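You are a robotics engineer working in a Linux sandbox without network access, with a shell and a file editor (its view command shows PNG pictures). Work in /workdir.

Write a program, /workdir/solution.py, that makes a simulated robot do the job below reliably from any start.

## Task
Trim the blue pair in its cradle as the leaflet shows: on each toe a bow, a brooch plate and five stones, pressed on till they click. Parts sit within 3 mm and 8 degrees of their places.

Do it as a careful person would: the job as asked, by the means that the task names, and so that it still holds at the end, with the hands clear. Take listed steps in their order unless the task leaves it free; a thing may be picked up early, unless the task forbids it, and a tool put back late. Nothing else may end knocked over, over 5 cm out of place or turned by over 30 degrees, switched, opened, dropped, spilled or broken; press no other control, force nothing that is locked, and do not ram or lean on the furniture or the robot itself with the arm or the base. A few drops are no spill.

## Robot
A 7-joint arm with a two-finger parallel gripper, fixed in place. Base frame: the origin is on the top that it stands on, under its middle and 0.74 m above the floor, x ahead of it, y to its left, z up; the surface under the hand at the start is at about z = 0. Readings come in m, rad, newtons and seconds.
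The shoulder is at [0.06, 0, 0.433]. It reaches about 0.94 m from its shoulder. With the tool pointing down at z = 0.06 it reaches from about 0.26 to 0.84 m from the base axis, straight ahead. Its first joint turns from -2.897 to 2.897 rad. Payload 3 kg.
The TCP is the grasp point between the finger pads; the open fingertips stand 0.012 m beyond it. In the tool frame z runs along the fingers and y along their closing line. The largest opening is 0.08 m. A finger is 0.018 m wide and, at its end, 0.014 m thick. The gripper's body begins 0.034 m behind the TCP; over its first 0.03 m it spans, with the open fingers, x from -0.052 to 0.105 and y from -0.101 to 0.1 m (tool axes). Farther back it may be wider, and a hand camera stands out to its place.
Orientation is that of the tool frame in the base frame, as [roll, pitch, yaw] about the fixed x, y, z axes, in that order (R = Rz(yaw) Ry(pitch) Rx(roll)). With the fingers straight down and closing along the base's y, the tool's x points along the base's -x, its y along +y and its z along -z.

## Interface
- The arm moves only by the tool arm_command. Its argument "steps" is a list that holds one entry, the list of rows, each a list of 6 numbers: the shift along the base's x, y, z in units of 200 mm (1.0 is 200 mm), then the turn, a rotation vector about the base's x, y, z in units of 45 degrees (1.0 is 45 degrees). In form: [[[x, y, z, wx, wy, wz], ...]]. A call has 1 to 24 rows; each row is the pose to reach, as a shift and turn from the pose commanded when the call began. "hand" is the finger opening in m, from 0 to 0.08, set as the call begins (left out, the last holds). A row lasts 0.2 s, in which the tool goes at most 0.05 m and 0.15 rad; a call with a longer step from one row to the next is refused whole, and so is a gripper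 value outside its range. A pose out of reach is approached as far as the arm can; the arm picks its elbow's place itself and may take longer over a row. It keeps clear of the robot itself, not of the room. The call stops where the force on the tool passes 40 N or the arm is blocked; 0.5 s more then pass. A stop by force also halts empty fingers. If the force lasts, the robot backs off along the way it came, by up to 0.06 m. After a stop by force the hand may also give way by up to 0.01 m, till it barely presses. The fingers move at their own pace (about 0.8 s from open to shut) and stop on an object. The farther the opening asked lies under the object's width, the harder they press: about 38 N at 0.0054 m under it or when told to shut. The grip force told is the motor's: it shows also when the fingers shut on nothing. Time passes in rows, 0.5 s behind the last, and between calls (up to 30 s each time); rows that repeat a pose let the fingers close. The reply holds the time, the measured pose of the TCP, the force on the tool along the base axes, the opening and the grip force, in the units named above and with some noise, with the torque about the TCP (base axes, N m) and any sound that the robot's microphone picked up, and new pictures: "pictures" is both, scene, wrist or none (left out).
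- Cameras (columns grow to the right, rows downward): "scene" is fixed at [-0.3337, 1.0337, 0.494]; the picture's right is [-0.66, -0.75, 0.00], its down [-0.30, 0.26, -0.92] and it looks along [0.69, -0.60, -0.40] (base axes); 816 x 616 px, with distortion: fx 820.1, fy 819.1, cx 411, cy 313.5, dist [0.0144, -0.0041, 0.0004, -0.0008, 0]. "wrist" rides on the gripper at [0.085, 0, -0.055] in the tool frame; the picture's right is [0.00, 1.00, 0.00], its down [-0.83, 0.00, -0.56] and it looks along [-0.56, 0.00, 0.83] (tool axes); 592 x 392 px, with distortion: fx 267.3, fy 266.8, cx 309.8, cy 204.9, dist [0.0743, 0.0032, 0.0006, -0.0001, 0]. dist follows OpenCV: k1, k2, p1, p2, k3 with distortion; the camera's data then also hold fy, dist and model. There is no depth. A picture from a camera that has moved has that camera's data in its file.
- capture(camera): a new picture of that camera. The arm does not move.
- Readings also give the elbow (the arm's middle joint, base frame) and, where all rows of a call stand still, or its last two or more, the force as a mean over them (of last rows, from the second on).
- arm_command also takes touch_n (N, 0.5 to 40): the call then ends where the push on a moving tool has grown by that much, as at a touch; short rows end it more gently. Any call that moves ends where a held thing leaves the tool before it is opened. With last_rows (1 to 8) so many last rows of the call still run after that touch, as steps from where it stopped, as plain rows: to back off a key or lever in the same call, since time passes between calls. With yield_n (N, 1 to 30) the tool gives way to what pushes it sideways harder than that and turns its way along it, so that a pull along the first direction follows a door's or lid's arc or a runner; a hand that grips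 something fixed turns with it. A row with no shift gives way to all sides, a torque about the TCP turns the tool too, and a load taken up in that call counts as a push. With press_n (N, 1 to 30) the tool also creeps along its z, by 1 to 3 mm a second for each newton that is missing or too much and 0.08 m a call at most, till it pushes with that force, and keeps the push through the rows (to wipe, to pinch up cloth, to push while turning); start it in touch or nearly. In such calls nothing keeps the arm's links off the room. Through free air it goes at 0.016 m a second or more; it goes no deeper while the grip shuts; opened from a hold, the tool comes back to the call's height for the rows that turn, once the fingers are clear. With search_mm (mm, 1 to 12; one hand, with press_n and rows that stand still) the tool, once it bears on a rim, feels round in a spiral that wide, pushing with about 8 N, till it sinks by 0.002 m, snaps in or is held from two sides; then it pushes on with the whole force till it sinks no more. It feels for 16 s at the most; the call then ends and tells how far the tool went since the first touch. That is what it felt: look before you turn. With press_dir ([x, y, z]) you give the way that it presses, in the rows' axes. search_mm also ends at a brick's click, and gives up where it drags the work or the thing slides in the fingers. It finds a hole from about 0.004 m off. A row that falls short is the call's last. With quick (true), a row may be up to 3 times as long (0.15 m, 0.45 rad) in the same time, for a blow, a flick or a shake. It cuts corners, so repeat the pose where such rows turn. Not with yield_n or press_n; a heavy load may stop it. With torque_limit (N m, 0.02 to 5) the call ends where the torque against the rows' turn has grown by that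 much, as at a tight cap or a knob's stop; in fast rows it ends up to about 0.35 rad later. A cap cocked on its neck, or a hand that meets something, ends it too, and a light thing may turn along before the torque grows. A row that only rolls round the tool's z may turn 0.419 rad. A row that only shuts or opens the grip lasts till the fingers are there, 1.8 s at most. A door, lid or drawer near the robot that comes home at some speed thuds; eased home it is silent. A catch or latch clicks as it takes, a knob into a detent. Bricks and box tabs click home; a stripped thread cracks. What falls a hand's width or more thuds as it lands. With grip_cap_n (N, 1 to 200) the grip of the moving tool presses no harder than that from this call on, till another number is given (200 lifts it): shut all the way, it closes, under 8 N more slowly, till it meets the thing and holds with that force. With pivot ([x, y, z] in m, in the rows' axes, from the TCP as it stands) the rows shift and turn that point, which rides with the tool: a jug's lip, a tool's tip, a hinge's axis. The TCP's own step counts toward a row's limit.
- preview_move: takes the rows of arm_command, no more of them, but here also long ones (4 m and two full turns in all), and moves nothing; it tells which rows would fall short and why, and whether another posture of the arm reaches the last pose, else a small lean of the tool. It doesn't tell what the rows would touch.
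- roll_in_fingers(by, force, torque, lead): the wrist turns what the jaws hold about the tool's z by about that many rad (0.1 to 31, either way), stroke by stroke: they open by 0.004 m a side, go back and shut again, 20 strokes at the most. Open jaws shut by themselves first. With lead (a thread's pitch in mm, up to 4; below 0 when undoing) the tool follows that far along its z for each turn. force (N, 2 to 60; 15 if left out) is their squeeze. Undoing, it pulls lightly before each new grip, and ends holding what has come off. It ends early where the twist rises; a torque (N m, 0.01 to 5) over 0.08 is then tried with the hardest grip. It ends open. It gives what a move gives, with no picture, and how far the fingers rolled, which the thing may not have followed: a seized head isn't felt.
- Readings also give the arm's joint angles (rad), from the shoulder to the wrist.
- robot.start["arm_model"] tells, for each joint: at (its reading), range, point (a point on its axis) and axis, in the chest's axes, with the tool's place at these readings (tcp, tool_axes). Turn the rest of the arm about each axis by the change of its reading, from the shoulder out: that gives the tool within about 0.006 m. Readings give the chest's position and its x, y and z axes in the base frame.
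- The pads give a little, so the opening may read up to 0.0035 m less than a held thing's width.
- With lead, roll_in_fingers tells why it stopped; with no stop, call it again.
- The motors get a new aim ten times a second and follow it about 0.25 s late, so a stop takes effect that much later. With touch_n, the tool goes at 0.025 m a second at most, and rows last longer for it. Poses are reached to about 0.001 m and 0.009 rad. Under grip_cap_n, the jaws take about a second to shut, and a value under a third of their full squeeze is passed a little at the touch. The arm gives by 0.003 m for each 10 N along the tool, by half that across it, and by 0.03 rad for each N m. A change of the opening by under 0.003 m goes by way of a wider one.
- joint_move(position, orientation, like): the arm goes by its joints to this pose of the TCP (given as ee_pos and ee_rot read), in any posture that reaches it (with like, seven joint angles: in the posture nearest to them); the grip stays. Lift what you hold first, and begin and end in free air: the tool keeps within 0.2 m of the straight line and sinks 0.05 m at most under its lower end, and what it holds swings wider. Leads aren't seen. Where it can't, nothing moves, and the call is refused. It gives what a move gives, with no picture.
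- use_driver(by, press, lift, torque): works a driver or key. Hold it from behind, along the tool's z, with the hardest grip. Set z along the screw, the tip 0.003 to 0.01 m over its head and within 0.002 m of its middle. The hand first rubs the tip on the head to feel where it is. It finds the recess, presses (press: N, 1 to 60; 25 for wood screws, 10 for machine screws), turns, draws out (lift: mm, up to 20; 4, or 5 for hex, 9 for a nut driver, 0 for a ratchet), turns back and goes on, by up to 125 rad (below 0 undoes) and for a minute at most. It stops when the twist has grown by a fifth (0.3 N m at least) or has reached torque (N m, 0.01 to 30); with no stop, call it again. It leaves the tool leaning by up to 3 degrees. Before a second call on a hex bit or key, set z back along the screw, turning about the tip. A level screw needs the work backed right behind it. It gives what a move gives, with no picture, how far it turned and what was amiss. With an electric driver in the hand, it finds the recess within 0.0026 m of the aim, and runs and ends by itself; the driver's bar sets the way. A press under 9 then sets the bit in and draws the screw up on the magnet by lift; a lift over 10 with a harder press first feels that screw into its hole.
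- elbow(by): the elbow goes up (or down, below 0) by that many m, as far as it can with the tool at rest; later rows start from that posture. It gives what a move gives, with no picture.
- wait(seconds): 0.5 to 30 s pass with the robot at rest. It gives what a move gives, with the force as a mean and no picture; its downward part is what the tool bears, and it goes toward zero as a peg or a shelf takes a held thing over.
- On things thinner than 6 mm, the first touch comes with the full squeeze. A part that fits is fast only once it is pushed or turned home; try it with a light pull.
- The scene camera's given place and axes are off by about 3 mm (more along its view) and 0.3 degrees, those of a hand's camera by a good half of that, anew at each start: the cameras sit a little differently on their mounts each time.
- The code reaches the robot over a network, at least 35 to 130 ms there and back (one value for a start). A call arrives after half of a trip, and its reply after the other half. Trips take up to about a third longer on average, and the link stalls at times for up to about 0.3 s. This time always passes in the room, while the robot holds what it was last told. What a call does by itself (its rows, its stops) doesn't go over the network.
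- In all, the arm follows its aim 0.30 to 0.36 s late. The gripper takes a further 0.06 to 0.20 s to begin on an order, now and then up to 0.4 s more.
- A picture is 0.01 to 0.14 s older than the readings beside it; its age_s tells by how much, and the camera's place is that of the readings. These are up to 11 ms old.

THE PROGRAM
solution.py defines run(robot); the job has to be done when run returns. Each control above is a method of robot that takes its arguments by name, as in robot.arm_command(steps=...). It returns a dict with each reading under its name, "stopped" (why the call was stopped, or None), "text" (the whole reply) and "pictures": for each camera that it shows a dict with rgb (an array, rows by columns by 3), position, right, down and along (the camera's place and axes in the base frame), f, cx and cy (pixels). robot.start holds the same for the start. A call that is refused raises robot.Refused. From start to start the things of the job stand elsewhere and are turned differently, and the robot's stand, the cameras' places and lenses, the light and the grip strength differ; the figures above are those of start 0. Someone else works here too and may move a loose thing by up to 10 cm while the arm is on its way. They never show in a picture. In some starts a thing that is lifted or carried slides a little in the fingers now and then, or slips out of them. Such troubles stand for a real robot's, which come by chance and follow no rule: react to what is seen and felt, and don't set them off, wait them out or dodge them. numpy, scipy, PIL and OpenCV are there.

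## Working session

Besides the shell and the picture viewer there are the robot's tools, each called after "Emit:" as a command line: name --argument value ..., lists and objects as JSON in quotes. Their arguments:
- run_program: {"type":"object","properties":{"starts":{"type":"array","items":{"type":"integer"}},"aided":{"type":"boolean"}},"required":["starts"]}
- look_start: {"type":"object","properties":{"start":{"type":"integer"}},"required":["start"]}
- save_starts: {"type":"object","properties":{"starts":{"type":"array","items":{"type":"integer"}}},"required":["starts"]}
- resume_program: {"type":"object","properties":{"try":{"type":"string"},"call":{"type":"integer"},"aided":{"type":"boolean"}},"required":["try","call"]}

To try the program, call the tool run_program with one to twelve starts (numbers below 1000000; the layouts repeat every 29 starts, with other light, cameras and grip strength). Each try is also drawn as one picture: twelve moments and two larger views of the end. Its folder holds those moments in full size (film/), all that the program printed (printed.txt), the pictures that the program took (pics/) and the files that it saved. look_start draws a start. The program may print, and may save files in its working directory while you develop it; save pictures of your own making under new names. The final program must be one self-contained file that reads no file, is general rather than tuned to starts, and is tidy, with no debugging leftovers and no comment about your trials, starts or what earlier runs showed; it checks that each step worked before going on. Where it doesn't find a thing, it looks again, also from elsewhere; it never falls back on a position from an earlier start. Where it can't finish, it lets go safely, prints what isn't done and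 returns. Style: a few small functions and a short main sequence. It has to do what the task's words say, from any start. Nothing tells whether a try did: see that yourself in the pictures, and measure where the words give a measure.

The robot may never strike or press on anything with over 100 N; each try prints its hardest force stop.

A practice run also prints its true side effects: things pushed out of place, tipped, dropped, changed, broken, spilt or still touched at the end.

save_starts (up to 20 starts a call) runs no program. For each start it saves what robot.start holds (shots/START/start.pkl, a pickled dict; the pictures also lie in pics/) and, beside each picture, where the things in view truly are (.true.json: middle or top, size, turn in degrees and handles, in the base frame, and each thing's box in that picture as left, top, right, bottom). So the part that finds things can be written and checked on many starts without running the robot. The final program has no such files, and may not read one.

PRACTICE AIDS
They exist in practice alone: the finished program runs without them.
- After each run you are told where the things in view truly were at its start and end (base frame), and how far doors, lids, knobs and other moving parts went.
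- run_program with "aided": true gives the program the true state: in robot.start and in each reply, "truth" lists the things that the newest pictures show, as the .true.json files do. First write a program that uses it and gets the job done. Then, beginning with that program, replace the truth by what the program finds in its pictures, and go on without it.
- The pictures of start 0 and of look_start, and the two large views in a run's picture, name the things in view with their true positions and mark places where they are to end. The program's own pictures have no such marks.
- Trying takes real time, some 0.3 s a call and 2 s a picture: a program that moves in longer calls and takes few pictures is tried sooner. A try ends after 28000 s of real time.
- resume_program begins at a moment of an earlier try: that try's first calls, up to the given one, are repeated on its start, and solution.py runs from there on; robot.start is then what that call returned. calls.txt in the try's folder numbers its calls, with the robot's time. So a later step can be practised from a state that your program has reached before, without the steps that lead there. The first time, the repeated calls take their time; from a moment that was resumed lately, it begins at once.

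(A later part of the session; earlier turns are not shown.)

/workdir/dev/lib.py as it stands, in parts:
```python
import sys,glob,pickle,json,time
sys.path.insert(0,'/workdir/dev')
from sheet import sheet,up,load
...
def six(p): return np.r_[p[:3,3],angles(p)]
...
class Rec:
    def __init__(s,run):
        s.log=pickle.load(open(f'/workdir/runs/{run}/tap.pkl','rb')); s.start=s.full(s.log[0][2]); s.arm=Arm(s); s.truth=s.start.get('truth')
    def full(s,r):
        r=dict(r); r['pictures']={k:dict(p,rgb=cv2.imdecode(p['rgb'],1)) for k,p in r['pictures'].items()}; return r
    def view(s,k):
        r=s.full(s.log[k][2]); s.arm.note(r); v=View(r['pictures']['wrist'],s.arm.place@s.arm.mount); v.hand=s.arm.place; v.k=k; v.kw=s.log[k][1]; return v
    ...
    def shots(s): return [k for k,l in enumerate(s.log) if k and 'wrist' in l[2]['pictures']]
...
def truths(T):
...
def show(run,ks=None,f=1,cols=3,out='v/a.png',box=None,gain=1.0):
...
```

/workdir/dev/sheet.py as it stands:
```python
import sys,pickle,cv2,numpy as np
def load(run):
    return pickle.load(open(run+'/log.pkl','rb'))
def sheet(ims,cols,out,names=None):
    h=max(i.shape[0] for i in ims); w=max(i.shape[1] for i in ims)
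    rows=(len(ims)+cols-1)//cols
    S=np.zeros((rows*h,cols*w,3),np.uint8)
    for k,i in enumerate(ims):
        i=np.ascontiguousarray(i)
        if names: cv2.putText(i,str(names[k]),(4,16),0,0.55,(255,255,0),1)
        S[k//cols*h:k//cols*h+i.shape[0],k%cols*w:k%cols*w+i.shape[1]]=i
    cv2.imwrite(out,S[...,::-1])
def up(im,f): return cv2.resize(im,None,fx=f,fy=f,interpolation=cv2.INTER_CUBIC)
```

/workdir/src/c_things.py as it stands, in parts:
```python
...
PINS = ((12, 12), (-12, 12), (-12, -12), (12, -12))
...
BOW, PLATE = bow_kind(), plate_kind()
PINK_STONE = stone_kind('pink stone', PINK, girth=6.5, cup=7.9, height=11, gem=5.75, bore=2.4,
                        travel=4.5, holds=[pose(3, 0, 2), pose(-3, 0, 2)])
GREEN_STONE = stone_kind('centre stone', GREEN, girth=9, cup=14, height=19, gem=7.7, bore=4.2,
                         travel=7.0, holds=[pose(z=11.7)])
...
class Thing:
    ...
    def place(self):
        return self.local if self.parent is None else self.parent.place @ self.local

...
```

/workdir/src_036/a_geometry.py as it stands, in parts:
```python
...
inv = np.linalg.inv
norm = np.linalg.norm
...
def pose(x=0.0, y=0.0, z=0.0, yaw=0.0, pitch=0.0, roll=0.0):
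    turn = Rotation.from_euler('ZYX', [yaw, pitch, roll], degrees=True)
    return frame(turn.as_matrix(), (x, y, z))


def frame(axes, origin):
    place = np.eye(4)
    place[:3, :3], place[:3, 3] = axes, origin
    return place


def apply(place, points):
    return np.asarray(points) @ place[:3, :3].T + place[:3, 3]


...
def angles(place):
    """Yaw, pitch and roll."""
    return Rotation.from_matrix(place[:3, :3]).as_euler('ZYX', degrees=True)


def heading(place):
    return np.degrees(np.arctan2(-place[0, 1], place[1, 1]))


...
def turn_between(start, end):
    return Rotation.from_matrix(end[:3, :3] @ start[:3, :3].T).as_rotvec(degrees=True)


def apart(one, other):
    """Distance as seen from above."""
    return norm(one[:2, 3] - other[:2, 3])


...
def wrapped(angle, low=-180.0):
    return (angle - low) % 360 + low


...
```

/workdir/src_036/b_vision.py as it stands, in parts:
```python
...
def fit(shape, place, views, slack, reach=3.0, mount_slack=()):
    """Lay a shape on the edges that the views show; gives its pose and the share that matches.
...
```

Emit:
run_program --starts '[418,409,128,140,134,116,169]' --aided true

```text
start 418: the program ran to its end; ended at 1001 s after 583 calls; force stops 0; side effects: none; picture: runs/037_start418/film.png
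truly, at the start (base frame, m): shoe cradle middle [0.342, 0.226, 0.027], turned -98.0 degrees; blue left shoe middle [0.392, -0.163, 0.063], turned 84.0 degrees; blue right shoe middle [0.391, -0.023, 0.063], turned -92.0 degrees; white bow middle [0.23, 0.58, 0.024], turned -90.0 degrees; gold brooch plate middle [0.373, 0.58, 0.025], turned -90.0 degrees; white bow middle [0.298, 0.58, 0.024], turned -90.0 degrees; gold brooch plate middle [0.447, 0.58, 0.025], turned -90.0 degrees; pink stone middle [0.025, 0.387, 0.006], turned 27.0 degrees; pink stone middle [0.388, 0.656, 0.015], turned 33.0 degrees; pink stone middle [0.186, 0.633, 0.015], turned -29.0 degrees; pink stone middle [0.507, 0.596, 0.015], turned 145.0 degrees; green centre stone middle [0.205, 0.503, 0.018], turned -159.0 degrees; pink stone middle [0.476, 0.673, 0.015], turned 71.0 degrees; pink stone middle [0.22, 0.443, 0.015], turned -164.0 degrees; pink stone middle [0.444, 0.465, 0.015], turned 163.0 degrees; pink stone middle [0.466, 0.413, 0.015], turned -3.0 degrees
truly, at the end (base frame, m): shoe cradle middle [0.343, 0.226, 0.027], turned -99.0 degrees; blue left shoe middle [0.332, 0.171, 0.081], turned 82.0 degrees; blue right shoe middle [0.348, 0.282, 0.081], turned 81.0 degrees; white bow middle [0.276, 0.179, 0.075], turned -98.0 degrees; gold brooch plate middle [0.276, 0.18, 0.082], turned 172.0 degrees; white bow middle [0.293, 0.291, 0.075], turned -98.0 degrees; gold brooch plate middle [0.293, 0.291, 0.082], turned 171.0 degrees; pink stone middle [0.266, 0.193, 0.087], turned 3.0 degrees; pink stone middle [0.306, 0.301, 0.087], turned 24.0 degrees; pink stone middle [0.303, 0.277, 0.087], turned -142.0 degrees; pink stone middle [0.283, 0.305, 0.087], turned -103.0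 degrees; green centre stone middle [0.276, 0.179, 0.09], turned 164.0 degrees; pink stone middle [0.279, 0.281, 0.087], turned -70.0 degrees; pink stone middle [0.29, 0.19, 0.087], turned 124.0 degrees; pink stone middle [0.262, 0.169, 0.087], turned -25.0 degrees; green centre stone middle [0.292, 0.291, 0.09], turned -63.0 degrees
Both shoes are trimmed.
cpu 185 calls 584

start 409: the program ran to its end; ended at 694 s after 349 calls; force stops 0; side effects: none; picture: runs/037_start409/film.png
truly, at the start (base frame, m): shoe cradle middle [0.395, -0.001, 0.027], turned -171.0 degrees; blue left shoe middle [0.424, -0.347, 0.063], turned -79.0 degrees; blue right shoe middle [0.369, -0.2, 0.063], turned 90.0 degrees; white bow middle [0.23, 0.38, 0.024], turned -90.0 degrees; gold brooch plate middle [0.373, 0.38, 0.025], turned -90.0 degrees; white bow middle [0.298, 0.38, 0.024], turned -90.0 degrees; gold brooch plate middle [0.447, 0.38, 0.025], turned -90.0 degrees; pink stone middle [0.318, 0.477, 0.015], turned 79.0 degrees; pink stone middle [0.311, 0.25, 0.015], turned -147.0 degrees; pink stone middle [0.407, 0.246, 0.015], turned -77.0 degrees; pink stone middle [0.405, 0.197, 0.015], turned 73.0 degrees; green centre stone middle [0.173, 0.322, 0.018], turned 80.0 degrees; pink stone middle [0.518, 0.291, 0.015], turned 48.0 degrees; pink stone middle [0.229, 0.323, 0.015], turned -17.0 degrees; pink stone middle [0.225, 0.217, 0.015], turned -16.0 degrees; pink stone middle [0.451, 0.445, 0.015], turned 162.0 degrees
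truly, at the end (base frame, m): shoe cradle middle [0.395, -0.001, 0.027], turned -171.0 degrees; blue left shoe middle [0.339, -0.008, 0.081], turned 9.0 degrees; blue right shoe middle [0.451, 0.009, 0.081], turned 9.0 degrees; white bow middle [0.443, 0.065, 0.075], turned -171.0 degrees; gold brooch plate middle [0.33, 0.047, 0.082], turned -81.0 degrees; white bow middle [0.33, 0.048, 0.075], turned -171.0 degrees; gold brooch plate middle [0.443, 0.066, 0.082], turned -80.0 degrees; pink stone middle [0.316, 0.057, 0.087], turned -16.0 degrees; pink stone middle [0.457, 0.056, 0.087], turned 147.0 degrees; pink stone middle [0.34, 0.061, 0.087], turned -98.0 degrees; pink stone middle [0.344, 0.037, 0.087], turned -8.0 degrees; green centre stone middle [0.443, 0.065, 0.09], turned 0.0 degrees; pink stone middle [0.32, 0.033, 0.087], turned 102.0 degrees; pink stone middle [0.429, 0.076, 0.087], turned -82.0 degrees; pink stone middle [0.453, 0.08, 0.087], turned -126.0 degrees; pink stone middle [0.433, 0.052, 0.087], turned -174.0 degrees
Both shoes are trimmed.
cpu 145 calls 350

start 128: the program ran to its end; ended at 274 s after 107 calls; force stops 0; side effects: none; picture: runs/037_start128/film.png
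truly, at the start (base frame, m): shoe cradle middle [0.342, 0.226, 0.027], turned -98.0 degrees; blue left shoe middle [0.392, -0.163, 0.063], turned 84.0 degrees; blue right shoe middle [0.391, -0.023, 0.063], turned -92.0 degrees; white bow middle [0.23, 0.58, 0.024], turned -90.0 degrees; gold brooch plate middle [0.373, 0.58, 0.025], turned -90.0 degrees; white bow middle [0.298, 0.58, 0.024], turned -90.0 degrees; gold brooch plate middle [0.447, 0.58, 0.025], turned -90.0 degrees; pink stone middle [0.025, 0.387, 0.006], turned 27.0 degrees; pink stone middle [0.388, 0.656, 0.015], turned 33.0 degrees; pink stone middle [0.186, 0.633, 0.015], turned -29.0 degrees; pink stone middle [0.507, 0.596, 0.015], turned 145.0 degrees; green centre stone middle [0.205, 0.503, 0.018], turned -159.0 degrees; pink stone middle [0.476, 0.673, 0.015], turned 71.0 degrees; pink stone middle [0.22, 0.443, 0.015], turned -164.0 degrees; pink stone middle [0.444, 0.465, 0.015], turned 163.0 degrees; pink stone middle [0.466, 0.413, 0.015], turned -3.0 degrees
truly, at the end (base frame, m): shoe cradle middle [0.342, 0.226, 0.027], turned -98.0 degrees; blue left shoe middle [0.332, 0.172, 0.081], turned 82.0 degrees; blue right shoe middle [0.348, 0.282, 0.081], turned 81.0 degrees; white bow middle [0.23, 0.58, 0.024], turned -90.0 degrees; gold brooch plate middle [0.373, 0.58, 0.025], turned -90.0 degrees; white bow middle [0.298, 0.58, 0.024], turned -90.0 degrees; gold brooch plate middle [0.447, 0.58, 0.025], turned -90.0 degrees; pink stone middle [0.025, 0.387, 0.006], turned 27.0 degrees; pink stone middle [0.388, 0.656, 0.015], turned 33.0 degrees; pink stone middle [0.186, 0.633, 0.015], turned -29.0 degrees; pink stone middle [0.507, 0.596, 0.015], turned 145.0 degrees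; green centre stone middle [0.205, 0.503, 0.018], turned -159.0 degrees; pink stone middle [0.476, 0.673, 0.015], turned 71.0 degrees; pink stone middle [0.22, 0.443, 0.015], turned -164.0 degrees; pink stone middle [0.444, 0.465, 0.015], turned 163.0 degrees; pink stone middle [0.466, 0.413, 0.015], turned -3.0 degrees
Both shoes are trimmed.
cpu 122 calls 108

start 140: the program ran to its end; ended at 368 s after 142 calls; force stops 0; side effects: none; picture: runs/037_start140/film.png
truly, at the start (base frame, m): shoe cradle middle [0.375, 0.22, 0.027], turned -90.0 degrees; blue left shoe middle [0.369, -0.115, 0.063], turned 90.0 degrees; blue right shoe middle [0.386, 0.032, 0.063], turned -87.0 degrees; white bow middle [0.23, 0.58, 0.024], turned -90.0 degrees; gold brooch plate middle [0.373, 0.58, 0.025], turned -90.0 degrees; white bow middle [0.298, 0.58, 0.024], turned -90.0 degrees; gold brooch plate middle [0.447, 0.58, 0.025], turned -90.0 degrees; pink stone middle [0.414, 0.656, 0.015], turned -94.0 degrees; pink stone middle [0.216, 0.207, 0.015], turned 91.0 degrees; pink stone middle [0.46, 0.479, 0.015], turned 23.0 degrees; pink stone middle [0.51, 0.487, 0.015], turned 126.0 degrees; green centre stone middle [0.25, 0.421, 0.018], turned -56.0 degrees; pink stone middle [0.263, 0.663, 0.015], turned 47.0 degrees; pink stone middle [0.16, 0.305, 0.015], turned -170.0 degrees; pink stone middle [0.185, 0.563, 0.015], turned 176.0 degrees; pink stone middle [0.489, 0.517, 0.015], turned -12.0 degrees
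truly, at the end (base frame, m): shoe cradle middle [0.375, 0.22, 0.027], turned -90.0 degrees; blue left shoe middle [0.373, 0.164, 0.081], turned 90.0 degrees; blue right shoe middle [0.373, 0.276, 0.081], turned 90.0 degrees; white bow middle [0.23, 0.58, 0.024], turned -90.0 degrees; gold brooch plate middle [0.373, 0.58, 0.025], turned -90.0 degrees; white bow middle [0.298, 0.58, 0.024], turned -90.0 degrees; gold brooch plate middle [0.447, 0.58, 0.025], turned -90.0 degrees; pink stone middle [0.414, 0.656, 0.015], turned -94.0 degrees; pink stone middle [0.206, 0.446, 0.015], turned 45.0 degrees; pink stone middle [0.46, 0.479, 0.015], turned 23.0 degrees; pink stone middle [0.51, 0.487, 0.015], turned 126.0 degrees; green centre stone middle [0.25, 0.421, 0.018], turned -56.0 degrees; pink stone middle [0.263, 0.663, 0.015], turned 47.0 degrees; pink stone middle [0.16, 0.305, 0.015], turned -170.0 degrees; pink stone middle [0.185, 0.563, 0.015], turned 176.0 degrees; pink stone middle [0.489, 0.517, 0.015], turned -12.0 degrees
Both shoes are trimmed.
cpu 154 calls 143

start 134: the program ran to its end; ended at 374 s after 134 calls; force stops 0; side effects: none; picture: runs/037_start134/film.png
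truly, at the start (base frame, m): shoe cradle middle [0.491, -0.039, 0.027], turned -135.0 degrees; blue left shoe middle [0.201, -0.269, 0.063], turned 41.0 degrees; blue right shoe middle [0.325, -0.17, 0.063], turned -122.0 degrees; white bow middle [0.644, 0.318, 0.024], turned -135.0 degrees; gold brooch plate middle [0.745, 0.217, 0.025], turned -135.0 degrees; white bow middle [0.692, 0.27, 0.024], turned -135.0 degrees; gold brooch plate middle [0.797, 0.165, 0.025], turned -135.0 degrees; pink stone middle [0.73, 0.057, 0.015], turned -44.0 degrees; pink stone middle [0.438, 0.185, 0.015], turned -126.0 degrees; pink stone middle [0.691, 0.405, 0.015], turned -47.0 degrees; pink stone middle [0.619, 0.257, 0.015], turned 69.0 degrees; green centre stone middle [0.787, 0.059, 0.018], turned -67.0 degrees; pink stone middle [0.542, 0.295, 0.015], turned 71.0 degrees; pink stone middle [0.564, 0.093, 0.015], turned 32.0 degrees; pink stone middle [0.463, 0.23, 0.015], turned 71.0 degrees; pink stone middle [0.734, 0.322, 0.015], turned 166.0 degrees
truly, at the end (base frame, m): shoe cradle middle [0.491, -0.039, 0.027], turned -135.0 degrees; blue left shoe middle [0.45, -0.077, 0.081], turned 45.0 degrees; blue right shoe middle [0.53, 0.002, 0.081], turned 45.0 degrees; white bow middle [0.644, 0.318, 0.024], turned -135.0 degrees; gold brooch plate middle [0.745, 0.217, 0.025], turned -135.0 degrees; white bow middle [0.692, 0.27, 0.024], turned -135.0 degrees; gold brooch plate middle [0.797, 0.165, 0.025], turned -135.0 degrees; pink stone middle [0.73, 0.057, 0.015], turned -44.0 degrees; pink stone middle [0.438, 0.185, 0.015], turned -126.0 degrees; pink stone middle [0.691, 0.405, 0.015], turned -47.0 degrees; pink stone middle [0.619, 0.257, 0.015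], turned 69.0 degrees; green centre stone middle [0.787, 0.059, 0.018], turned -67.0 degrees; pink stone middle [0.542, 0.295, 0.015], turned 71.0 degrees; pink stone middle [0.564, 0.093, 0.015], turned 32.0 degrees; pink stone middle [0.463, 0.23, 0.015], turned 71.0 degrees; pink stone middle [0.734, 0.322, 0.015], turned 166.0 degrees
Both shoes are trimmed.
cpu 156 calls 135

start 116: the program ran to its end; ended at 291 s after 113 calls; force stops 0; side effects: none; picture: runs/037_start116/film.png
truly, at the start (base frame, m): shoe cradle middle [0.375, 0.32, 0.027], turned -90.0 degrees; blue left shoe middle [0.413, -0.08, 0.063], turned -99.0 degrees; blue right shoe middle [0.466, 0.128, 0.061], turned 78.0 degrees; white bow middle [0.23, 0.68, 0.024], turned -90.0 degrees; gold brooch plate middle [0.373, 0.68, 0.025], turned -90.0 degrees; white bow middle [0.298, 0.68, 0.024], turned -90.0 degrees; gold brooch plate middle [0.447, 0.68, 0.025], turned -90.0 degrees; pink stone middle [0.232, 0.753, 0.015], turned 139.0 degrees; pink stone middle [0.458, 0.474, 0.015], turned -8.0 degrees; pink stone middle [0.187, 0.569, 0.015], turned 10.0 degrees; pink stone middle [0.243, 0.514, 0.015], turned 94.0 degrees; green centre stone middle [0.46, 0.565, 0.018], turned 128.0 degrees; pink stone middle [0.437, 0.614, 0.015], turned 60.0 degrees; pink stone middle [0.203, 0.762, 0.015], turned -1.0 degrees; pink stone middle [0.172, 0.701, 0.015], turned 135.0 degrees; pink stone middle [0.334, 0.464, 0.015], turned -113.0 degrees
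truly, at the end (base frame, m): shoe cradle middle [0.375, 0.32, 0.027], turned -90.0 degrees; blue left shoe middle [0.372, 0.265, 0.081], turned 91.0 degrees; blue right shoe middle [0.374, 0.376, 0.081], turned 90.0 degrees; white bow middle [0.23, 0.68, 0.024], turned -90.0 degrees; gold brooch plate middle [0.373, 0.68, 0.025], turned -90.0 degrees; white bow middle [0.298, 0.68, 0.024], turned -90.0 degrees; gold brooch plate middle [0.447, 0.68, 0.025], turned -90.0 degrees; pink stone middle [0.232, 0.753, 0.015], turned 139.0 degrees; pink stone middle [0.458, 0.474, 0.015], turned -8.0 degrees; pink stone middle [0.187, 0.569, 0.015], turned 10.0 degrees; pink stone middle [0.243, 0.514, 0.015], turned 94.0 degrees; green centre stone middle [0.46, 0.565, 0.018], turned 128.0 degrees; pink stone middle [0.437, 0.614, 0.015], turned 60.0 degrees; pink stone middle [0.203, 0.762, 0.015], turned -1.0 degrees; pink stone middle [0.172, 0.701, 0.015], turned 135.0 degrees; pink stone middle [0.334, 0.464, 0.015], turned -113.0 degrees
Both shoes are trimmed.
cpu 111 calls 114

start 169: the program ran to its end; ended at 315 s after 121 calls; force stops 0; side effects: none; picture: runs/037_start169/film.png
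truly, at the start (base frame, m): shoe cradle middle [0.375, 0.22, 0.027], turned -90.0 degrees; blue left shoe middle [0.368, -0.115, 0.063], turned 90.0 degrees; blue right shoe middle [0.386, 0.032, 0.063], turned -87.0 degrees; white bow middle [0.23, 0.58, 0.024], turned -90.0 degrees; gold brooch plate middle [0.373, 0.58, 0.025], turned -90.0 degrees; white bow middle [0.298, 0.58, 0.024], turned -90.0 degrees; gold brooch plate middle [0.447, 0.58, 0.025], turned -90.0 degrees; pink stone middle [0.414, 0.656, 0.015], turned -94.0 degrees; pink stone middle [0.216, 0.207, 0.015], turned 91.0 degrees; pink stone middle [0.46, 0.479, 0.015], turned 23.0 degrees; pink stone middle [0.51, 0.487, 0.015], turned 125.0 degrees; green centre stone middle [0.25, 0.421, 0.018], turned -56.0 degrees; pink stone middle [0.263, 0.663, 0.015], turned 47.0 degrees; pink stone middle [0.16, 0.305, 0.015], turned -170.0 degrees; pink stone middle [0.185, 0.563, 0.015], turned 176.0 degrees; pink stone middle [0.489, 0.517, 0.015], turned -12.0 degrees
truly, at the end (base frame, m): shoe cradle middle [0.375, 0.22, 0.027], turned -90.0 degrees; blue left shoe middle [0.375, 0.164, 0.081], turned 90.0 degrees; blue right shoe middle [0.373, 0.276, 0.081], turned 90.0 degrees; white bow middle [0.23, 0.58, 0.024], turned -90.0 degrees; gold brooch plate middle [0.373, 0.58, 0.025], turned -90.0 degrees; white bow middle [0.298, 0.58, 0.024], turned -90.0 degrees; gold brooch plate middle [0.447, 0.58, 0.025], turned -90.0 degrees; pink stone middle [0.414, 0.656, 0.015], turned -94.0 degrees; pink stone middle [0.205, 0.446, 0.015], turned 35.0 degrees; pink stone middle [0.46, 0.479, 0.015], turned 23.0 degrees; pink stone middle [0.51, 0.487, 0.015], turned 126.0 degrees; green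 centre stone middle [0.25, 0.421, 0.018], turned -56.0 degrees; pink stone middle [0.263, 0.663, 0.015], turned 47.0 degrees; pink stone middle [0.16, 0.305, 0.015], turned -170.0 degrees; pink stone middle [0.185, 0.563, 0.015], turned 176.0 degrees; pink stone middle [0.489, 0.517, 0.015], turned -12.0 degrees
Both shoes are trimmed.
cpu 129 calls 122
```

```bash
cd /workdir; for s in 418 128 140 134 116 169; do echo "== $s"; grep -v " fit " runs/037_start$s/out.txt | grep -E "PLANT|SETBACK|PRINT|locate \('(left|right)|pick .*'w', (4[0-9]|5[0-9])|verify_shoe|out of reach|set_down|SLID" | cut -c1-190 | head -16; done
```

```text
== 418
[35 113] locate ('right shoe', [447.1, -25.6, 9.0, 178.2, 0.0, 0.0]) 
[42 124] pick ([86.5, 3.3, 32.7, -0.8, 0.1, -0.0], 'w', 49.6, 'polar', [-5.0, 302.0, 67.0, 182.0, 0.0, 0.0], 'grip', 39.3) 
[52 144] verify_shoe [-57.8, 56.2, 18.0, 0.1, 0.0, 0.0] 
[63 162] locate ('left shoe', [334.9, -156.5, 9.0, -6.0, 0.0, 0.0]) 
[69 173] pick ([85.0, -3.3, 32.1, 0.8, -0.0, -0.0], 'w', 50.3, 'polar', [-25.0, 397.0, 67.0, 20.0, 0.0, 0.0], 'grip', 39.4) 
[86 199] verify_shoe [-59.5, -54.4, 18.0, 0.3, 0.0, 0.0] 
[120 256] check_load ('SLID', [0.1, -0.5, 15.8, -89.8, -0.2, 0.0]) 
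[147 300] check_load ('SLID', [-0.0, -1.8, 12.6, 89.9, -0.2, -0.0]) 
[340 626] SETBACK in seat the arm was stopped: stopped in row 3: the held thing left the tool; the commanded pose is now the measured one
[340 626] PRINT Setback: the arm was stopped: stopped in row 3: the held thing left the tool; the commanded pose is now the measured one
[425 772] SETBACK in straighten the brooch plate is not where it was
[425 772] PRINT Setback: the brooch plate is not where it was
[450 810] SETBACK in straighten the brooch plate is not where it was
[450 810] PRINT Setback: the brooch plate is not where it was
== 128
[33 118] locate ('right shoe', [446.7, -24.8, 9.0, 178.3, 0.0, 0.0]) 
[39 128] pick ([84.1, 3.3, 36.0, -0.8, -8.2, -0.0], 'w', 49.5, 'polar', [-5.0, 303.0, 70.0, 182.0, -8.0, 0.0], 'grip', 42.9) 
[39 128] PLANT right shoe r 234 [374.9, 34.5, 12.0, -161.0, 0.0, 0.0]
[61 192] locate ('right shoe', [374.7, 34.5, 9.0, -160.7, 0.0, 0.0]) 
[67 203] pick ([83.8, 3.3, 35.9, -0.8, -8.0, 0.0], 'w', 49.6, 'polar', [1.0, 237.0, 70.0, 198.0, -8.0, -0.0], 'grip', 42.1) 
[78 225] verify_shoe [-58.3, 56.8, 18.0, -0.3, 0.0, 0.0] 
[85 235] locate ('left shoe', [335.5, -157.1, 9.0, -5.8, 0.0, 0.0]) 
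[91 247] pick ([86.2, -3.3, 32.4, 0.8, 0.2, 0.0], 'w', 49.3, 'polar', [-25.0, 398.0, 66.0, 20.0, 0.0, -0.0], 'grip', 43.1) 
[104 266] verify_shoe [-57.6, -55.2, 18.0, -0.0, 0.0, 0.0] 
== 140
[38 130] set_down [208.1, 443.8, 63.2, 149.5, 0.1, 0.1] (3s)
[43 140] locate ('right shoe', [442.8, 34.7, 9.0, -176.9, 0.0, 0.0]) 
[49 150] pick ([84.1, 3.3, 36.5, -0.8, -8.2, 0.0], 'w', 49.8, 'polar', [5.0, 300.0, 70.0, 177.0, -8.0, -0.0], 'grip', 35.1) 
[49 150] PLANT right shoe r 210 [356.0, 3.7, 12.0, -177.5, 0.0, 0.0]
[72 218] locate ('right shoe', [356.2, 3.0, 9.0, -177.8, 0.0, 0.0]) 
[78 230] pick ([84.3, 3.3, 36.2, -0.8, -8.2, 0.0], 'w', 49.6, 'polar', [-1.0, 220.0, 70.0, 182.0, -8.0, 0.0], 'grip', 34.5) 
[81 234] SETBACK in seat the arm was stopped: stopped in row 8: the held thing left the tool; the commanded pose is now the measured one
[81 234] PRINT Setback: the arm was stopped: stopped in row 8: the held thing left the tool; the commanded pose is now the measured one
[99 292] locate ('right shoe', [386.5, 28.6, 9.0, 173.1, 0.0, 0.0]) 
[105 303] pick ([84.2, 3.3, 35.9, -0.8, -8.1, 0.0], 'w', 49.7, 'polar', [8.0, 245.0, 71.0, 164.0, -8.0, -0.0], 'grip', 34.4) 
[116 324] verify_shoe [-58.3, 57.2, 18.0, -0.3, 0.0, 0.0] 
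[124 334] locate ('left shoe', [312.2, -114.4, 9.0, -0.3, 0.0, 0.0]) 
[129 344] pick ([86.0, -3.3, 31.9, 0.8, -0.1, 0.0], 'w', 49.7, 'polar', [-19.0, 358.0, 66.0, 20.0, -0.0, 0.0], 'grip', 33.9) 
[139 360] verify_shoe [-58.2, -55.5, 18.0, -0.3, 0.0, 0.0] 
== 134
[29 107] locate ('right shoe', [372.5, -200.9, 9.0, 147.8, 0.0, 0.0]) 
[36 118] pick ([84.6, 3.3, 35.8, -0.8, -8.1, -0.0], 'w', 50.1, 'polar', [-33.0, 288.0, 70.0, 180.0, -8.0, -0.0], 'grip', 26.4) 
[36 118] PLANT right shoe r 229 [345.2, -134.1, 12.0, 154.3, 0.0, 0.0]
[60 196] locate ('right shoe', [345.8, -133.8, 9.0, 154.5, 0.0, 0.0]) 
[67 208] pick ([84.3, 3.3, 36.3, -0.8, -7.8, 0.0], 'w', 49.9, 'polar', [-26.0, 231.0, 70.0, 179.0, -8.0, 0.0], 'grip', 26.6) 
[71 218] SETBACK in check_load the right shoe is not between the fingers as it should be
[71 218] PRINT Setback: the right shoe is not between the fingers as it should be
[80 244] set_down [586.2, 149.7, 94.2, 165.0, -8.1, 0.2] (10s)
[94 299] locate ('right shoe', [676.4, 133.8, 9.0, 168.6, 0.0, 0.0]) 
[99 310] pick ([85.9, 3.3, 32.0, -0.8, -0.1, 0.0], 'w', 49.6, 'polar', [16.0, 551.0, 66.0, 152.0, 0.0, 0.0], 'grip', 26.0) 
[109 330] verify_shoe [-58.3, 57.1, 18.0, -0.4, 0.0, 0.0] 
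[117 341] locate ('left shoe', [164.4, -226.1, 9.0, -49.1, 0.0, 0.0]) 
[123 351] pick ([86.3, -3.3, 32.6, 0.8, 0.1, 0.0], 'w', 49.6, 'polar', [-62.0, 334.0, 67.0, 13.0, 0.0, 0.0], 'grip', 24.9) 
[132 368] verify_shoe [-58.8, -56.5, 18.0, 0.3, 0.0, 0.0] 
== 116
[28 107] locate ('left shoe', [469.1, -89.0, 9.0, 170.9, 0.0, 0.0]) 
[36 120] pick ([84.2, -3.3, 36.1, 0.8, -7.7, 0.0], 'w', 50.0, 'polar', [-12.0, 334.0, 70.0, 184.0, -8.0, 0.0], 'grip', 28.2) 
[36 120] PLANT left shoe r 232 [362.9, -88.9, 12.0, 152.1, 0.0, 0.0]
[55 179] locate ('right shoe', [406.9, 139.9, 12.1, -11.8, 3.9, -0.3]) 
[61 190] pick ([86.7, 3.3, 32.1, -0.8, -0.0, 0.0], 'w', 49.6, 'polar', [16.0, 451.0, 63.0, -29.0, 4.0, -0.0], 'grip', 27.5) 
[71 207] verify_shoe [-57.1, 56.3, 18.0, -0.1, 0.0, 0.0] 
[82 233] locate ('left shoe', [362.6, -89.8, 9.0, 151.6, 0.0, 0.0]) 
[89 245] pick ([83.6, -3.3, 36.0, 0.8, -8.2, 0.0], 'w', 50.1, 'polar', [-12.0, 235.0, 70.0, 164.0, -8.0, -0.0], 'grip', 27.5) 
[110 283] verify_shoe [-58.1, -56.0, 18.0, 0.3, 0.0, 0.0] 
== 169
[41 139] set_down [206.7, 445.5, 63.6, 149.9, 0.0, -0.3] (2s)
[46 158] locate ('right shoe', [443.0, 34.7, 9.0, -176.6, 0.0, 0.0]) 
[53 170] pick ([84.4, 3.3, 36.4, -0.8, -8.1, -0.0], 'w', 50.0, 'polar', [5.0, 300.0, 71.0, 178.0, -8.0, -0.0], 'grip', 22.8) 
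[53 170] PLANT right shoe r 217 [362.6, 21.8, 12.0, -173.8, 0.0, 0.0]
[76 237] locate ('right shoe', [363.6, 23.0, 9.0, -173.3, 0.0, 0.0]) 
[82 247] pick ([85.0, 3.3, 36.0, -0.8, -7.9, -0.0], 'w', 50.0, 'polar', [3.0, 221.0, 70.0, 183.0, -8.0, 0.0], 'grip', 22.5) 
[94 270] verify_shoe [-58.7, 56.9, 18.0, -0.1, 0.0, 0.0] 
[102 279] locate ('left shoe', [311.9, -114.5, 9.0, -0.1, 0.0, 0.0]) 
[108 291] pick ([86.0, -3.3, 32.4, 0.8, -0.1, 0.0], 'w', 49.9, 'polar', [-19.0, 358.0, 66.0, 20.0, -0.0, 0.0], 'grip', 23.0) 
[119 309] verify_shoe [-56.8, -55.8, 18.0, 0.3, 0.0, 0.0] 
```

```bash
cd /workdir && grep -v " fit " runs/037_start418/out.txt | grep -E "do_step|SETBACK|PRINT|set_true|straighten|joint_move|push_home" | cut -c1-170 | head -60; echo; grep -v " fit " runs/037_start409/out.txt | grep -E "SETBACK|PRINT|out of reach" | cut -c1-170
```

```text
[30 106]     joint_move [-0.286, -0.265, 1.011, 2.513, 0.316, 0.798, -1.021] [0.695, -0.143, 0.024, 2.522, 0.002, 0.759, -0.784]
[52 144] do_step DONE 1 right shoe (4s)
[58 154]     joint_move [1.616, -0.232, -0.908, 2.517, -0.255, 0.787, -0.597] [0.71, -0.14, 0.003, 2.519, 0.007, 0.764, -0.794]
[86 199] do_step DONE 2 right shoe (5s)
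[109 236] do_step DONE 3 bow on the left shoe (3s)
[134 278] do_step DONE 4 bow on the right shoe (3s)
[159 316] do_step DONE 5 brooch plate on the left shoe (3s)
[184 359] do_step DONE 6 brooch plate on the right shoe 
[206 393] do_step DONE 7 pink stone on the left shoe (4s)
[225 423] do_step DONE 8 pink stone on the left shoe (5s)
[246 460] do_step DONE 9 pink stone on the left shoe (4s)
[264 490] do_step DONE 10 pink stone on the left shoe (4s)
[284 525] do_step DONE 11 pink stone on the right shoe (4s)
[304 559] do_step DONE 12 pink stone on the right shoe (4s)
[323 599] do_step DONE 13 pink stone on the right shoe (5s)
[340 626] SETBACK in seat the arm was stopped: stopped in row 3: the held thing left the tool; the commanded pose is now the measured one
[340 626] PRINT Setback: the arm was stopped: stopped in row 3: the held thing left the tool; the commanded pose is now the measured one
[344 634]     joint_move [2.246, -0.314, -1.107, 2.51, -0.391, 0.813, -0.49] [1.122, -0.143, 0.021, 2.522, 0.007, 0.759, -0.789]
[372 702] do_step DONE 14 pink stone on the right shoe (28s)
[392 728] set_true ('brooch plate', -1.2, [-3.1, 1.3], 'F', [0.4, 0.5, -0.7]) 
[404 745] set_true ('brooch plate', -3.2, [-3.2, -1.9], 'F', [0.1, -0.1, 0.8]) 
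[420 767] set_true ('bow', 4.1, [-3.0, -0.2], 'F', [0.5, -0.2, 0.0]) 
[425 772] SETBACK in straighten the brooch plate is not where it was
[425 772] PRINT Setback: the brooch plate is not where it was
[429 779]     joint_move [0.735, -0.154, 0.089, 2.525, 0.026, 0.763, -0.806] [0.824, -0.141, -0.002, 2.519, -0.003, 0.766, -0.782]
[445 804] set_true ('bow', 5.4, [-3.5, -0.6], 'F', [0.5, -1.1, 0.2]) 
[450 810] SETBACK in straighten the brooch plate is not where it was
[450 810] PRINT Setback: the brooch plate is not where it was
[454 816]     joint_move [0.998, -0.143, -0.11, 2.522, -0.021, 0.763, -0.764] [0.902, -0.143, -0.019, 2.52, -0.002, 0.764, -0.782]
[472 839] set_true ('brooch plate', -9.1, [2.3, -1.0], 'F', [-0.4, -0.3, 0.5]) 
[486 859] set_true ('bow', -8.1, [-0.6, -0.6], 'F', [0.8, 0.5, 0.3]) 
[500 879] set_true ('brooch plate', 7.6, [-1.0, -0.8], 'F', [-0.1, -0.2, 0.1]) 
[510 889] straighten ([1.2, -0.2, -0.1, -0.6], [[-0.5, -0.0], [-2.0, -0.4]]) (6s)
[533 925] do_step DONE 15 centre stone on the left shoe (4s)
[552 960] do_step DONE 16 centre stone on the right shoe (6s)
[571 986] set_true ('brooch plate', 0.2, [-2.7, -2.3], 'F', [-0.9, -0.1, -0.2]) 
[581 997] straighten ([0.8, 0.0, 0.2, -0.8], [[-1.4, 0.9], [-1.5, -0.9]]) (4s)
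[583 1001]     joint_move [1.218, -0.143, -0.223, 2.512, -0.056, 0.773, -0.742] [1.019, -0.141, -0.028, 2.52, -0.003, 0.764, -0.784]

[318 640]     .  ['out of reach, approached as far as the arm can: row 8 (row 8: joint 5, 6 at its end (1 is at the shoulder); sh'] z 231.1 F [-0.4, -0.1, 1.0] w 0.0258
```

```bash
cd /workdir && cat > dev/a5.py <<'EOF'
import sys; sys.path.insert(0,'/workdir/dev')
from lib import *
run,a,z=sys.argv[1],int(sys.argv[2]),int(sys.argv[3])
L=pickle.load(open(f'/workdir/runs/{run}/tap.pkl','rb')); last=None; C=None; st={}
for k,(n,kw,r) in enumerate(L):
    T=r.get('truth')
    if not T or not r['pictures']: continue
    for t in T:
        if 'cradle' in t['name']: c=1000*np.array(t['centre']); C=pose(c[0],c[1],0,t['yaw']+90); st['C']=(*c[:2].round(1),t['yaw'])
    for t in T:
        p=apply(inv(C),1000*np.array(t['centre']))
        if abs(p[1])<100 and abs(p[0])<100 and p[2]>60 and 'stone' not in t['name']:
            st[('S' if 'shoe' in t['name'] else 'B' if 'bow' in t['name'] else 'P')+'LR'[int(p[1]>0)]]=(round(p[0]+(1.3 if 'shoe' in t['name'] else 58),1),round(p[1]-np.sign(p[1])*56.7,1),round((t['yaw']-heading(C)+45)%90-45,1))
    s=' '.join(f'{n}{tuple(map(float,v))}'.replace(' ','') for n,v in sorted(st.items()))
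    if a<=k<=z and s!=last: print(k,s)
    last=s
EOF
python3 dev/a5.py 037_start418 360 583 | cut -c1-190; sed -n '/^\[372 /,/^\[450 /p' runs/037_start418/out.txt | cut -c1-130 | head -60
```

```text
372 BL(-2.0,0.6,2.0) BR(-1.4,-1.3,2.0) C(342.0,226.0,-99.0) PL(-1.8,-0.4,-1.0) PR(-2.2,-2.5,-3.0) SL(-2.1,1.5,1.0) SR(-2.4,-1.6,1.0)
388 BL(-2.0,0.6,2.0) BR(-1.4,-1.3,2.0) C(342.0,226.0,-99.0) PL(-2.8,-0.5,0.0) PR(-2.2,-2.5,-3.0) SL(-2.1,1.5,1.0) SR(-2.4,-1.6,1.0)
394 BL(-1.8,0.8,1.0) BR(-0.4,-0.3,1.0) C(342.0,226.0,-98.0) PL(-0.7,-0.0,0.0) PR(-1.3,-1.4,-4.0) SL(-0.9,0.8,0.0) SR(-1.4,-1.5,0.0)
401 BL(-1.8,0.8,1.0) BR(-1.4,-0.4,1.0) C(342.0,226.0,-98.0) PL(-0.7,-0.0,0.0) PR(-2.4,-0.6,-4.0) SL(-0.9,0.8,0.0) SR(-2.5,-0.7,0.0)
407 BL(-1.8,0.8,1.0) BR(0.4,0.8,1.0) C(342.0,226.0,-98.0) PL(-0.7,-0.0,0.0) PR(0.4,0.8,-1.0) SL(-0.9,0.8,0.0) SR(-0.6,-0.4,-1.0)
423 BL(-1.8,0.8,1.0) BR(2.4,1.1,-3.0) C(342.0,226.0,-98.0) PL(-0.7,-0.0,0.0) PR(2.4,1.1,-5.0) SL(-0.9,0.8,0.0) SR(2.4,0.0,-1.0)
448 BL(-0.8,-0.2,2.0) BR(2.6,-0.7,-7.0) C(343.0,226.0,-99.0) PL(0.3,-1.0,0.0) PR(2.6,-0.7,-9.0) SL(0.0,0.8,1.0) SR(1.6,-1.0,0.0)
469 BL(-0.8,-0.2,2.0) BR(0.6,-1.0,-7.0) C(343.0,226.0,-99.0) PL(0.3,-1.0,0.0) PR(0.6,-1.0,-9.0) SL(0.0,0.8,1.0) SR(0.6,-1.1,0.0)
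475 BL(-0.8,-0.2,2.0) BR(-0.6,-0.2,-7.0) C(343.0,226.0,-99.0) PL(0.3,-1.0,0.0) PR(-1.6,-0.3,0.0) SL(0.0,0.8,1.0) SR(-1.5,-0.5,0.0)
483 BL(-0.8,-0.2,2.0) BR(-1.4,-1.3,-7.0) C(343.0,226.0,-99.0) PL(0.3,-1.0,0.0) PR(-1.4,-1.3,0.0) SL(0.0,0.8,1.0) SR(-1.4,-1.4,0.0)
489 BL(-0.8,-0.2,2.0) BR(-0.4,-1.2,1.0) C(343.0,226.0,-99.0) PL(0.3,-1.0,0.0) PR(-1.4,-1.3,8.0) SL(0.0,0.8,1.0) SR(-1.4,-1.4,0.0)
496 BL(-0.8,-0.2,2.0) BR(-2.4,-1.5,1.0) C(343.0,226.0,-99.0) PL(0.3,-1.0,0.0) PR(-2.4,-1.5,8.0) SL(0.0,0.8,1.0) SR(-2.4,-1.6,0.0)
503 BL(-0.8,-0.2,2.0) BR(-2.5,-0.5,0.0) C(343.0,226.0,-99.0) PL(0.3,-1.0,0.0) PR(-2.5,-0.5,0.0) SL(0.0,0.8,1.0) SR(-2.4,-1.6,0.0)
533 BL(-0.8,-0.2,1.0) BR(-2.5,-0.5,0.0) C(343.0,226.0,-99.0) PL(-1.0,0.8,1.0) PR(-2.5,-0.5,0.0) SL(-1.0,0.7,1.0) SR(-2.4,-1.6,0.0)
552 BL(-0.8,-0.2,1.0) BR(-2.4,-1.5,1.0) C(343.0,226.0,-99.0) PL(-0.8,-0.2,1.0) PR(-2.2,-2.5,1.0) SL(-1.0,0.7,1.0) SR(-3.4,-1.8,0.0)
568 BL(-0.8,-0.2,1.0) BR(-2.4,-1.5,1.0) C(343.0,226.0,-99.0) PL(-1.0,0.8,1.0) PR(-3.4,-1.6,1.0) SL(-1.0,0.7,1.0) SR(-3.4,-1.8,0.0)
574 BL(-0.8,-0.2,1.0) BR(-1.6,-0.3,1.0) C(343.0,226.0,-99.0) PL(-1.0,0.8,1.0) PR(-1.6,-0.3,0.0) SL(-1.0,0.7,1.0) SR(-2.5,-0.6,0.0)
[372 702]    fit verify_trimming [-0.2, -0.7, 0.0, 0.0, 0.0, 0.0] q1.00
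[372 702] verify_trimming [12.0, -12.0, 3.0, 60.0, 0.0, 0.0] 
[372 702] do_step DONE 14 pink stone on the right shoe (28s)
[392 728] set_true ('brooch plate', -1.2, [-3.1, 1.3], 'F', [0.4, 0.5, -0.7]) 
[404 745] set_true ('brooch plate', -3.2, [-3.2, -1.9], 'F', [0.1, -0.1, 0.8]) 
[420 767] set_true ('bow', 4.1, [-3.0, -0.2], 'F', [0.5, -0.2, 0.0]) 
[425 772] SETBACK in straighten the brooch plate is not where it was
[425 772] PRINT Setback: the brooch plate is not where it was
[429 779]     joint_move [0.735, -0.154, 0.089, 2.525, 0.026, 0.763, -0.806] [0.824, -0.141, -0.002, 2.519, -0.003, 0.766, -0.782]
[429 779] recover  
[445 804] set_true ('bow', 5.4, [-3.5, -0.6], 'F', [0.5, -1.1, 0.2]) 
[450 810] SETBACK in straighten the brooch plate is not where it was
```

```bash
cd /workdir && for s in 128 134 116 169 140; do echo == $s; grep -E "see_load|<genexpr>" runs/037_start$s/out.txt | cut -c1-110 | head -12; done; python3 - <<'EOF'
import sys; sys.path.insert(0,'/workdir/dev')
from lib import *
for s in (128,134,116,169,140):
    L=pickle.load(open(f'/workdir/runs/037_start{s}/tap.pkl','rb'))
    print(s,[(k,round(float(angles(frame(Rotation.from_euler('xyz',r['ee_rot']).as_matrix()*(-1,1,-1),(0,0,0)))[1])),[round(float(f[4]),2) for f in kw['fits']]) for k,(n,kw,r) in enumerate(L) if 'fits' in kw and r.get('grip_force',0)>5 and 0.045<r['grip_width']<0.055])
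show('037_start134',[66,71],out='dev/v134.png',cols=2)
EOF
```

```text
== 128
== 134
== 116
== 169
== 140
128 [(38, -8, [0.76, 0.78]), (66, -8, [0.76, 0.76]), (71, -8, [0.82, 0.82]), (90, 0, [0.91, 0.91]), (94, 0, [0.91, 0.91])]
134 [(35, -8, [0.67, 0.71]), (66, -8, [0.71, 0.8]), (71, -8, [0.06, 0.1]), (98, 0, [0.91, 0.87]), (102, 0, [0.87, 0.87]), (122, 0, [0.85, 0.84]), (125, 0, [0.83, 0.84])]
116 [(35, -8, [0.79, 0.81]), (60, 4, [0.89, 0.89]), (63, 0, [0.89, 0.87]), (88, -8, [0.72, 0.74]), (93, -8, [0.77, 0.77])]
169 [(52, -8, [0.61, 0.73]), (81, -8, [0.64, 0.72]), (86, -8, [0.77, 0.79]), (107, 0, [0.84, 0.82]), (110, 0, [0.89, 0.91])]
140 [(48, -8, [0.65, 0.77]), (77, -8, [0.69, 0.72]), (104, -8, [0.71, 0.78]), (109, -8, [0.76, 0.73]), (128, 0, [0.82, 0.87]), (131, 0, [0.84, 0.84])]
```

```bash
cd /workdir && python3 - <<'EOF'
import sys; sys.path.insert(0,'/workdir/dev')
from lib import *
r=Rec('037_start418')
for k in range(405,452):
    kw=r.log[k][1]
    if 'fits' in kw: print(k,[(len(f[1]),six(f[3])[[0,1,3]].round(1).tolist(),round(float(f[4]),2)) for f in kw['fits']])
show('037_start418',[k for k in r.shots() if 405<k<426],out='dev/v418b.png',cols=4,box=(150,0,470,260))
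L=pickle.load(open(f'/workdir/runs/037_start134/tap.pkl','rb'))
for k in (66,71):
    rr=L[k][2]; H=frame(Rotation.from_euler('xyz',rr['ee_rot']).as_matrix()*(-1,1,-1),1000*np.array(rr['ee_pos']))
    t=[t for t in rr['truth'] if 'right' in t['name']][0]; print(k,apply(inv(H),1000*np.array(t['centre'])),wrapped(t['yaw']-90-heading(H)),rr['grip_width'],t['foot_top_z'],H[2,3])
EOF
```

```text
407 [(102, [271.3, 179.7, -12.6], 0.38), (102, [274.2, 178.8, -7.3], 0.51), (102, [271.7, 178.7, -2.7], 0.45)]
409 [(102, [289.6, 291.5, 168.6], 0.33), (102, [290.2, 291.0, 175.4], 0.42), (102, [288.9, 290.8, 178.1], 0.41)]
423 [(228, [276.0, 179.5, -8.7], 0.8), (228, [276.0, 179.5, -8.7], 0.79), (228, [276.0, 179.6, -8.6], 0.8)]
425 [(228, [292.9, 290.9, -105.7], 0.13), (228, [291.0, 290.6, -101.0], 0.11), (228, [291.4, 288.8, -87.8], 0.22)]
432 [(102, [274.1, 178.7, -14.9], 0.22), (102, [274.1, 178.6, -7.2], 0.5), (102, [272.7, 178.6, -4.5], 0.45)]
434 [(102, [291.5, 290.9, 163.8], 0.28), (102, [289.6, 290.7, 176.8], 0.39), (102, [289.5, 290.7, 177.0], 0.33)]
448 [(228, [276.8, 179.6, -8.8], 0.82), (228, [276.8, 179.6, -8.8], 0.82), (228, [276.8, 179.6, -8.8], 0.82)]
450 [(228, [290.5, 288.5, -103.0], 0.11), (228, [288.6, 291.5, -94.9], 0.1), (228, [291.0, 289.6, -92.7], 0.08)]
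66 [-25.1  -3.9  21.3] 1.1407257880848647 0.0499 [0.009, 0.117] 45.3
71 [-35.6  -6.8  18.9] 4.226636526478728 0.0497 [0.039, 0.165] 88.1
```

View /workdir/dev/v418b.png

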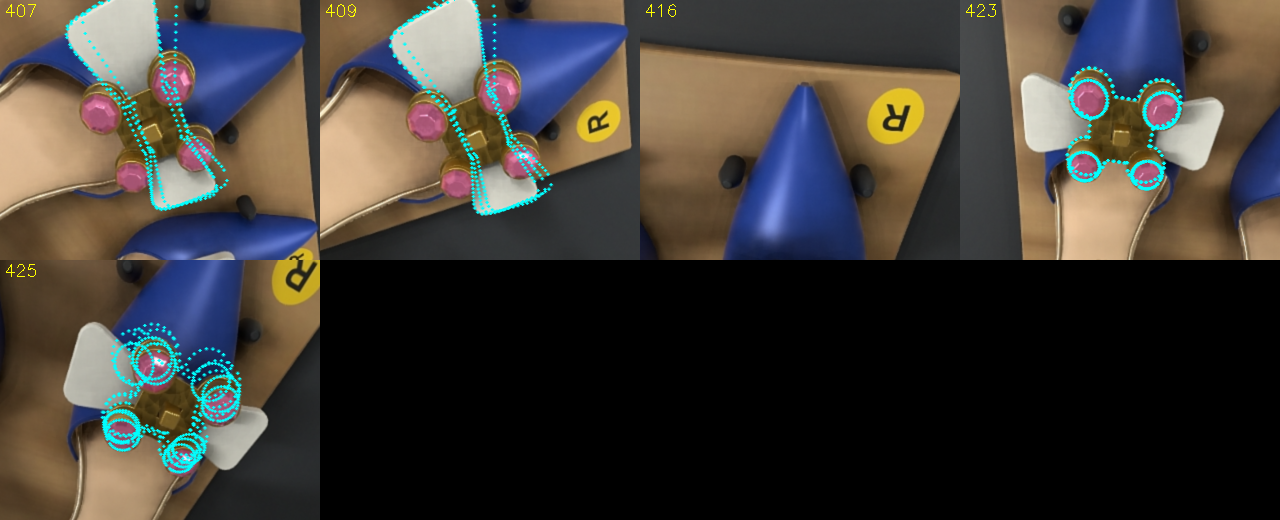

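```bash
cd /workdir && cat > dev/a6.py <<'EOF'
import sys; sys.path.insert(0,'/workdir/dev')
from lib import *
from multiprocessing import Pool
def one(run):
    r=Rec(run); rng=np.random.default_rng(1); out=[]
    for k,(n,kw,rep) in enumerate(r.log):
        F=[f for f in kw.get('fits',[]) if len(f[1])==102 and f[0]=='<genexpr>']
        if len(F)!=3 or rep.get('grip_force',0)>5: continue
        T=truths(rep['truth']); B=min((t for t in T if t.kind is BOW),key=lambda t:apart(t.place,F[1][2]))
        P=[t for t in T if t.kind is PLATE and apart(t.place,B.place)<5]
        if not P or apart(B.place,F[1][2])>8: continue
        true=pose(*B.place[:2,3],F[1][2][2,3],heading(B.place)); true=min((true@t for t in BOW.turns),key=lambda p:norm(turn_between(p,F[1][2])))
        green=any(t.kind is GREEN_STONE and apart(t.place,B.place)<5 for t in T)
        e=lambda p:(wrapped(heading(p)-heading(true)),apart(p,true))
        row=[*e(max(F,key=lambda f:f[4])[3])]
        for off in (1.0,2.5):
            a=rng.uniform(0,6.28); sh=pose(off*np.cos(a),off*np.sin(a))
            seeds=[sh@pose(*true[:3,3],heading(f[2])) for f in F]
            for hide in (0,1):
                v=r.view(k); v.eye=F[0][5]
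                if hide:
                    pp=sh@pose(*true[:2,3],true[2,3]+6,heading(P[0].place)+rng.normal(0,2))
                    for c in PLATE.corners: v.hide(apply(pp,c))
                    for x,y in PINS: v.hide(apply(pp@pose(x,y,3),PINK_STONE.corners[0]))
                    if green: v.hide(apply(pp@pose(z=3),GREEN_STONE.corners[0]))
                p,q=max((fit(BOW.shape,s,[v],(2,2,0,4),4) for s in seeds),key=itemgetter(1)); row+=[*e(p),q]
        out.append((run,k,row))
    return out
if __name__=='__main__':
    runs=[d.split('/')[-2] for p in('028','029','032','034','037') for d in sorted(glob.glob(f'/workdir/runs/{p}_*/tap.pkl'))]
    R=sum(Pool(2).map(one,runs),[]); A=np.array([r[2] for r in R]); print(len(A))
    def st(name,y,d,q=None): print(name,'yaw rms %.2f max %.1f n>2.5: %d | pos rms %.2f max %.1f'%(np.sqrt((y**2).mean()),abs(y).max(),(abs(y)>2.5).sum(),np.sqrt((d**2).mean()),d.max()),'' if q is None else 'q min %.2f med %.2f'%(q.min(),np.median(q)))
    st('as run',A[:,0],A[:,1])
    for i,n in enumerate(('1.0 plain','1.0 hidden','2.5 plain','2.5 hidden')): st(n,*A[:,2+3*i:5+3*i].T)
EOF
time OMP_NUM_THREADS=1 OPENBLAS_NUM_THREADS=1 timeout 570 python3 dev/a6.py
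```

```text
227
as run yaw rms 0.93 max 7.8 n>2.5: 6 | pos rms 0.92 max 6.0 
1.0 plain yaw rms 0.61 max 5.0 n>2.5: 4 | pos rms 0.75 max 2.2 q min 0.27 med 0.56
1.0 hidden yaw rms 0.34 max 0.8 n>2.5: 0 | pos rms 0.73 max 1.7 q min 0.53 med 0.98
2.5 plain yaw rms 1.88 max 8.5 n>2.5: 26 | pos rms 1.12 max 4.7 q min 0.30 med 0.56
2.5 hidden yaw rms 0.41 max 3.4 n>2.5: 1 | pos rms 0.73 max 1.7 q min 0.50 med 0.96
real	0m29.641s
user	0m53.238s
sys	0m2.100s
```

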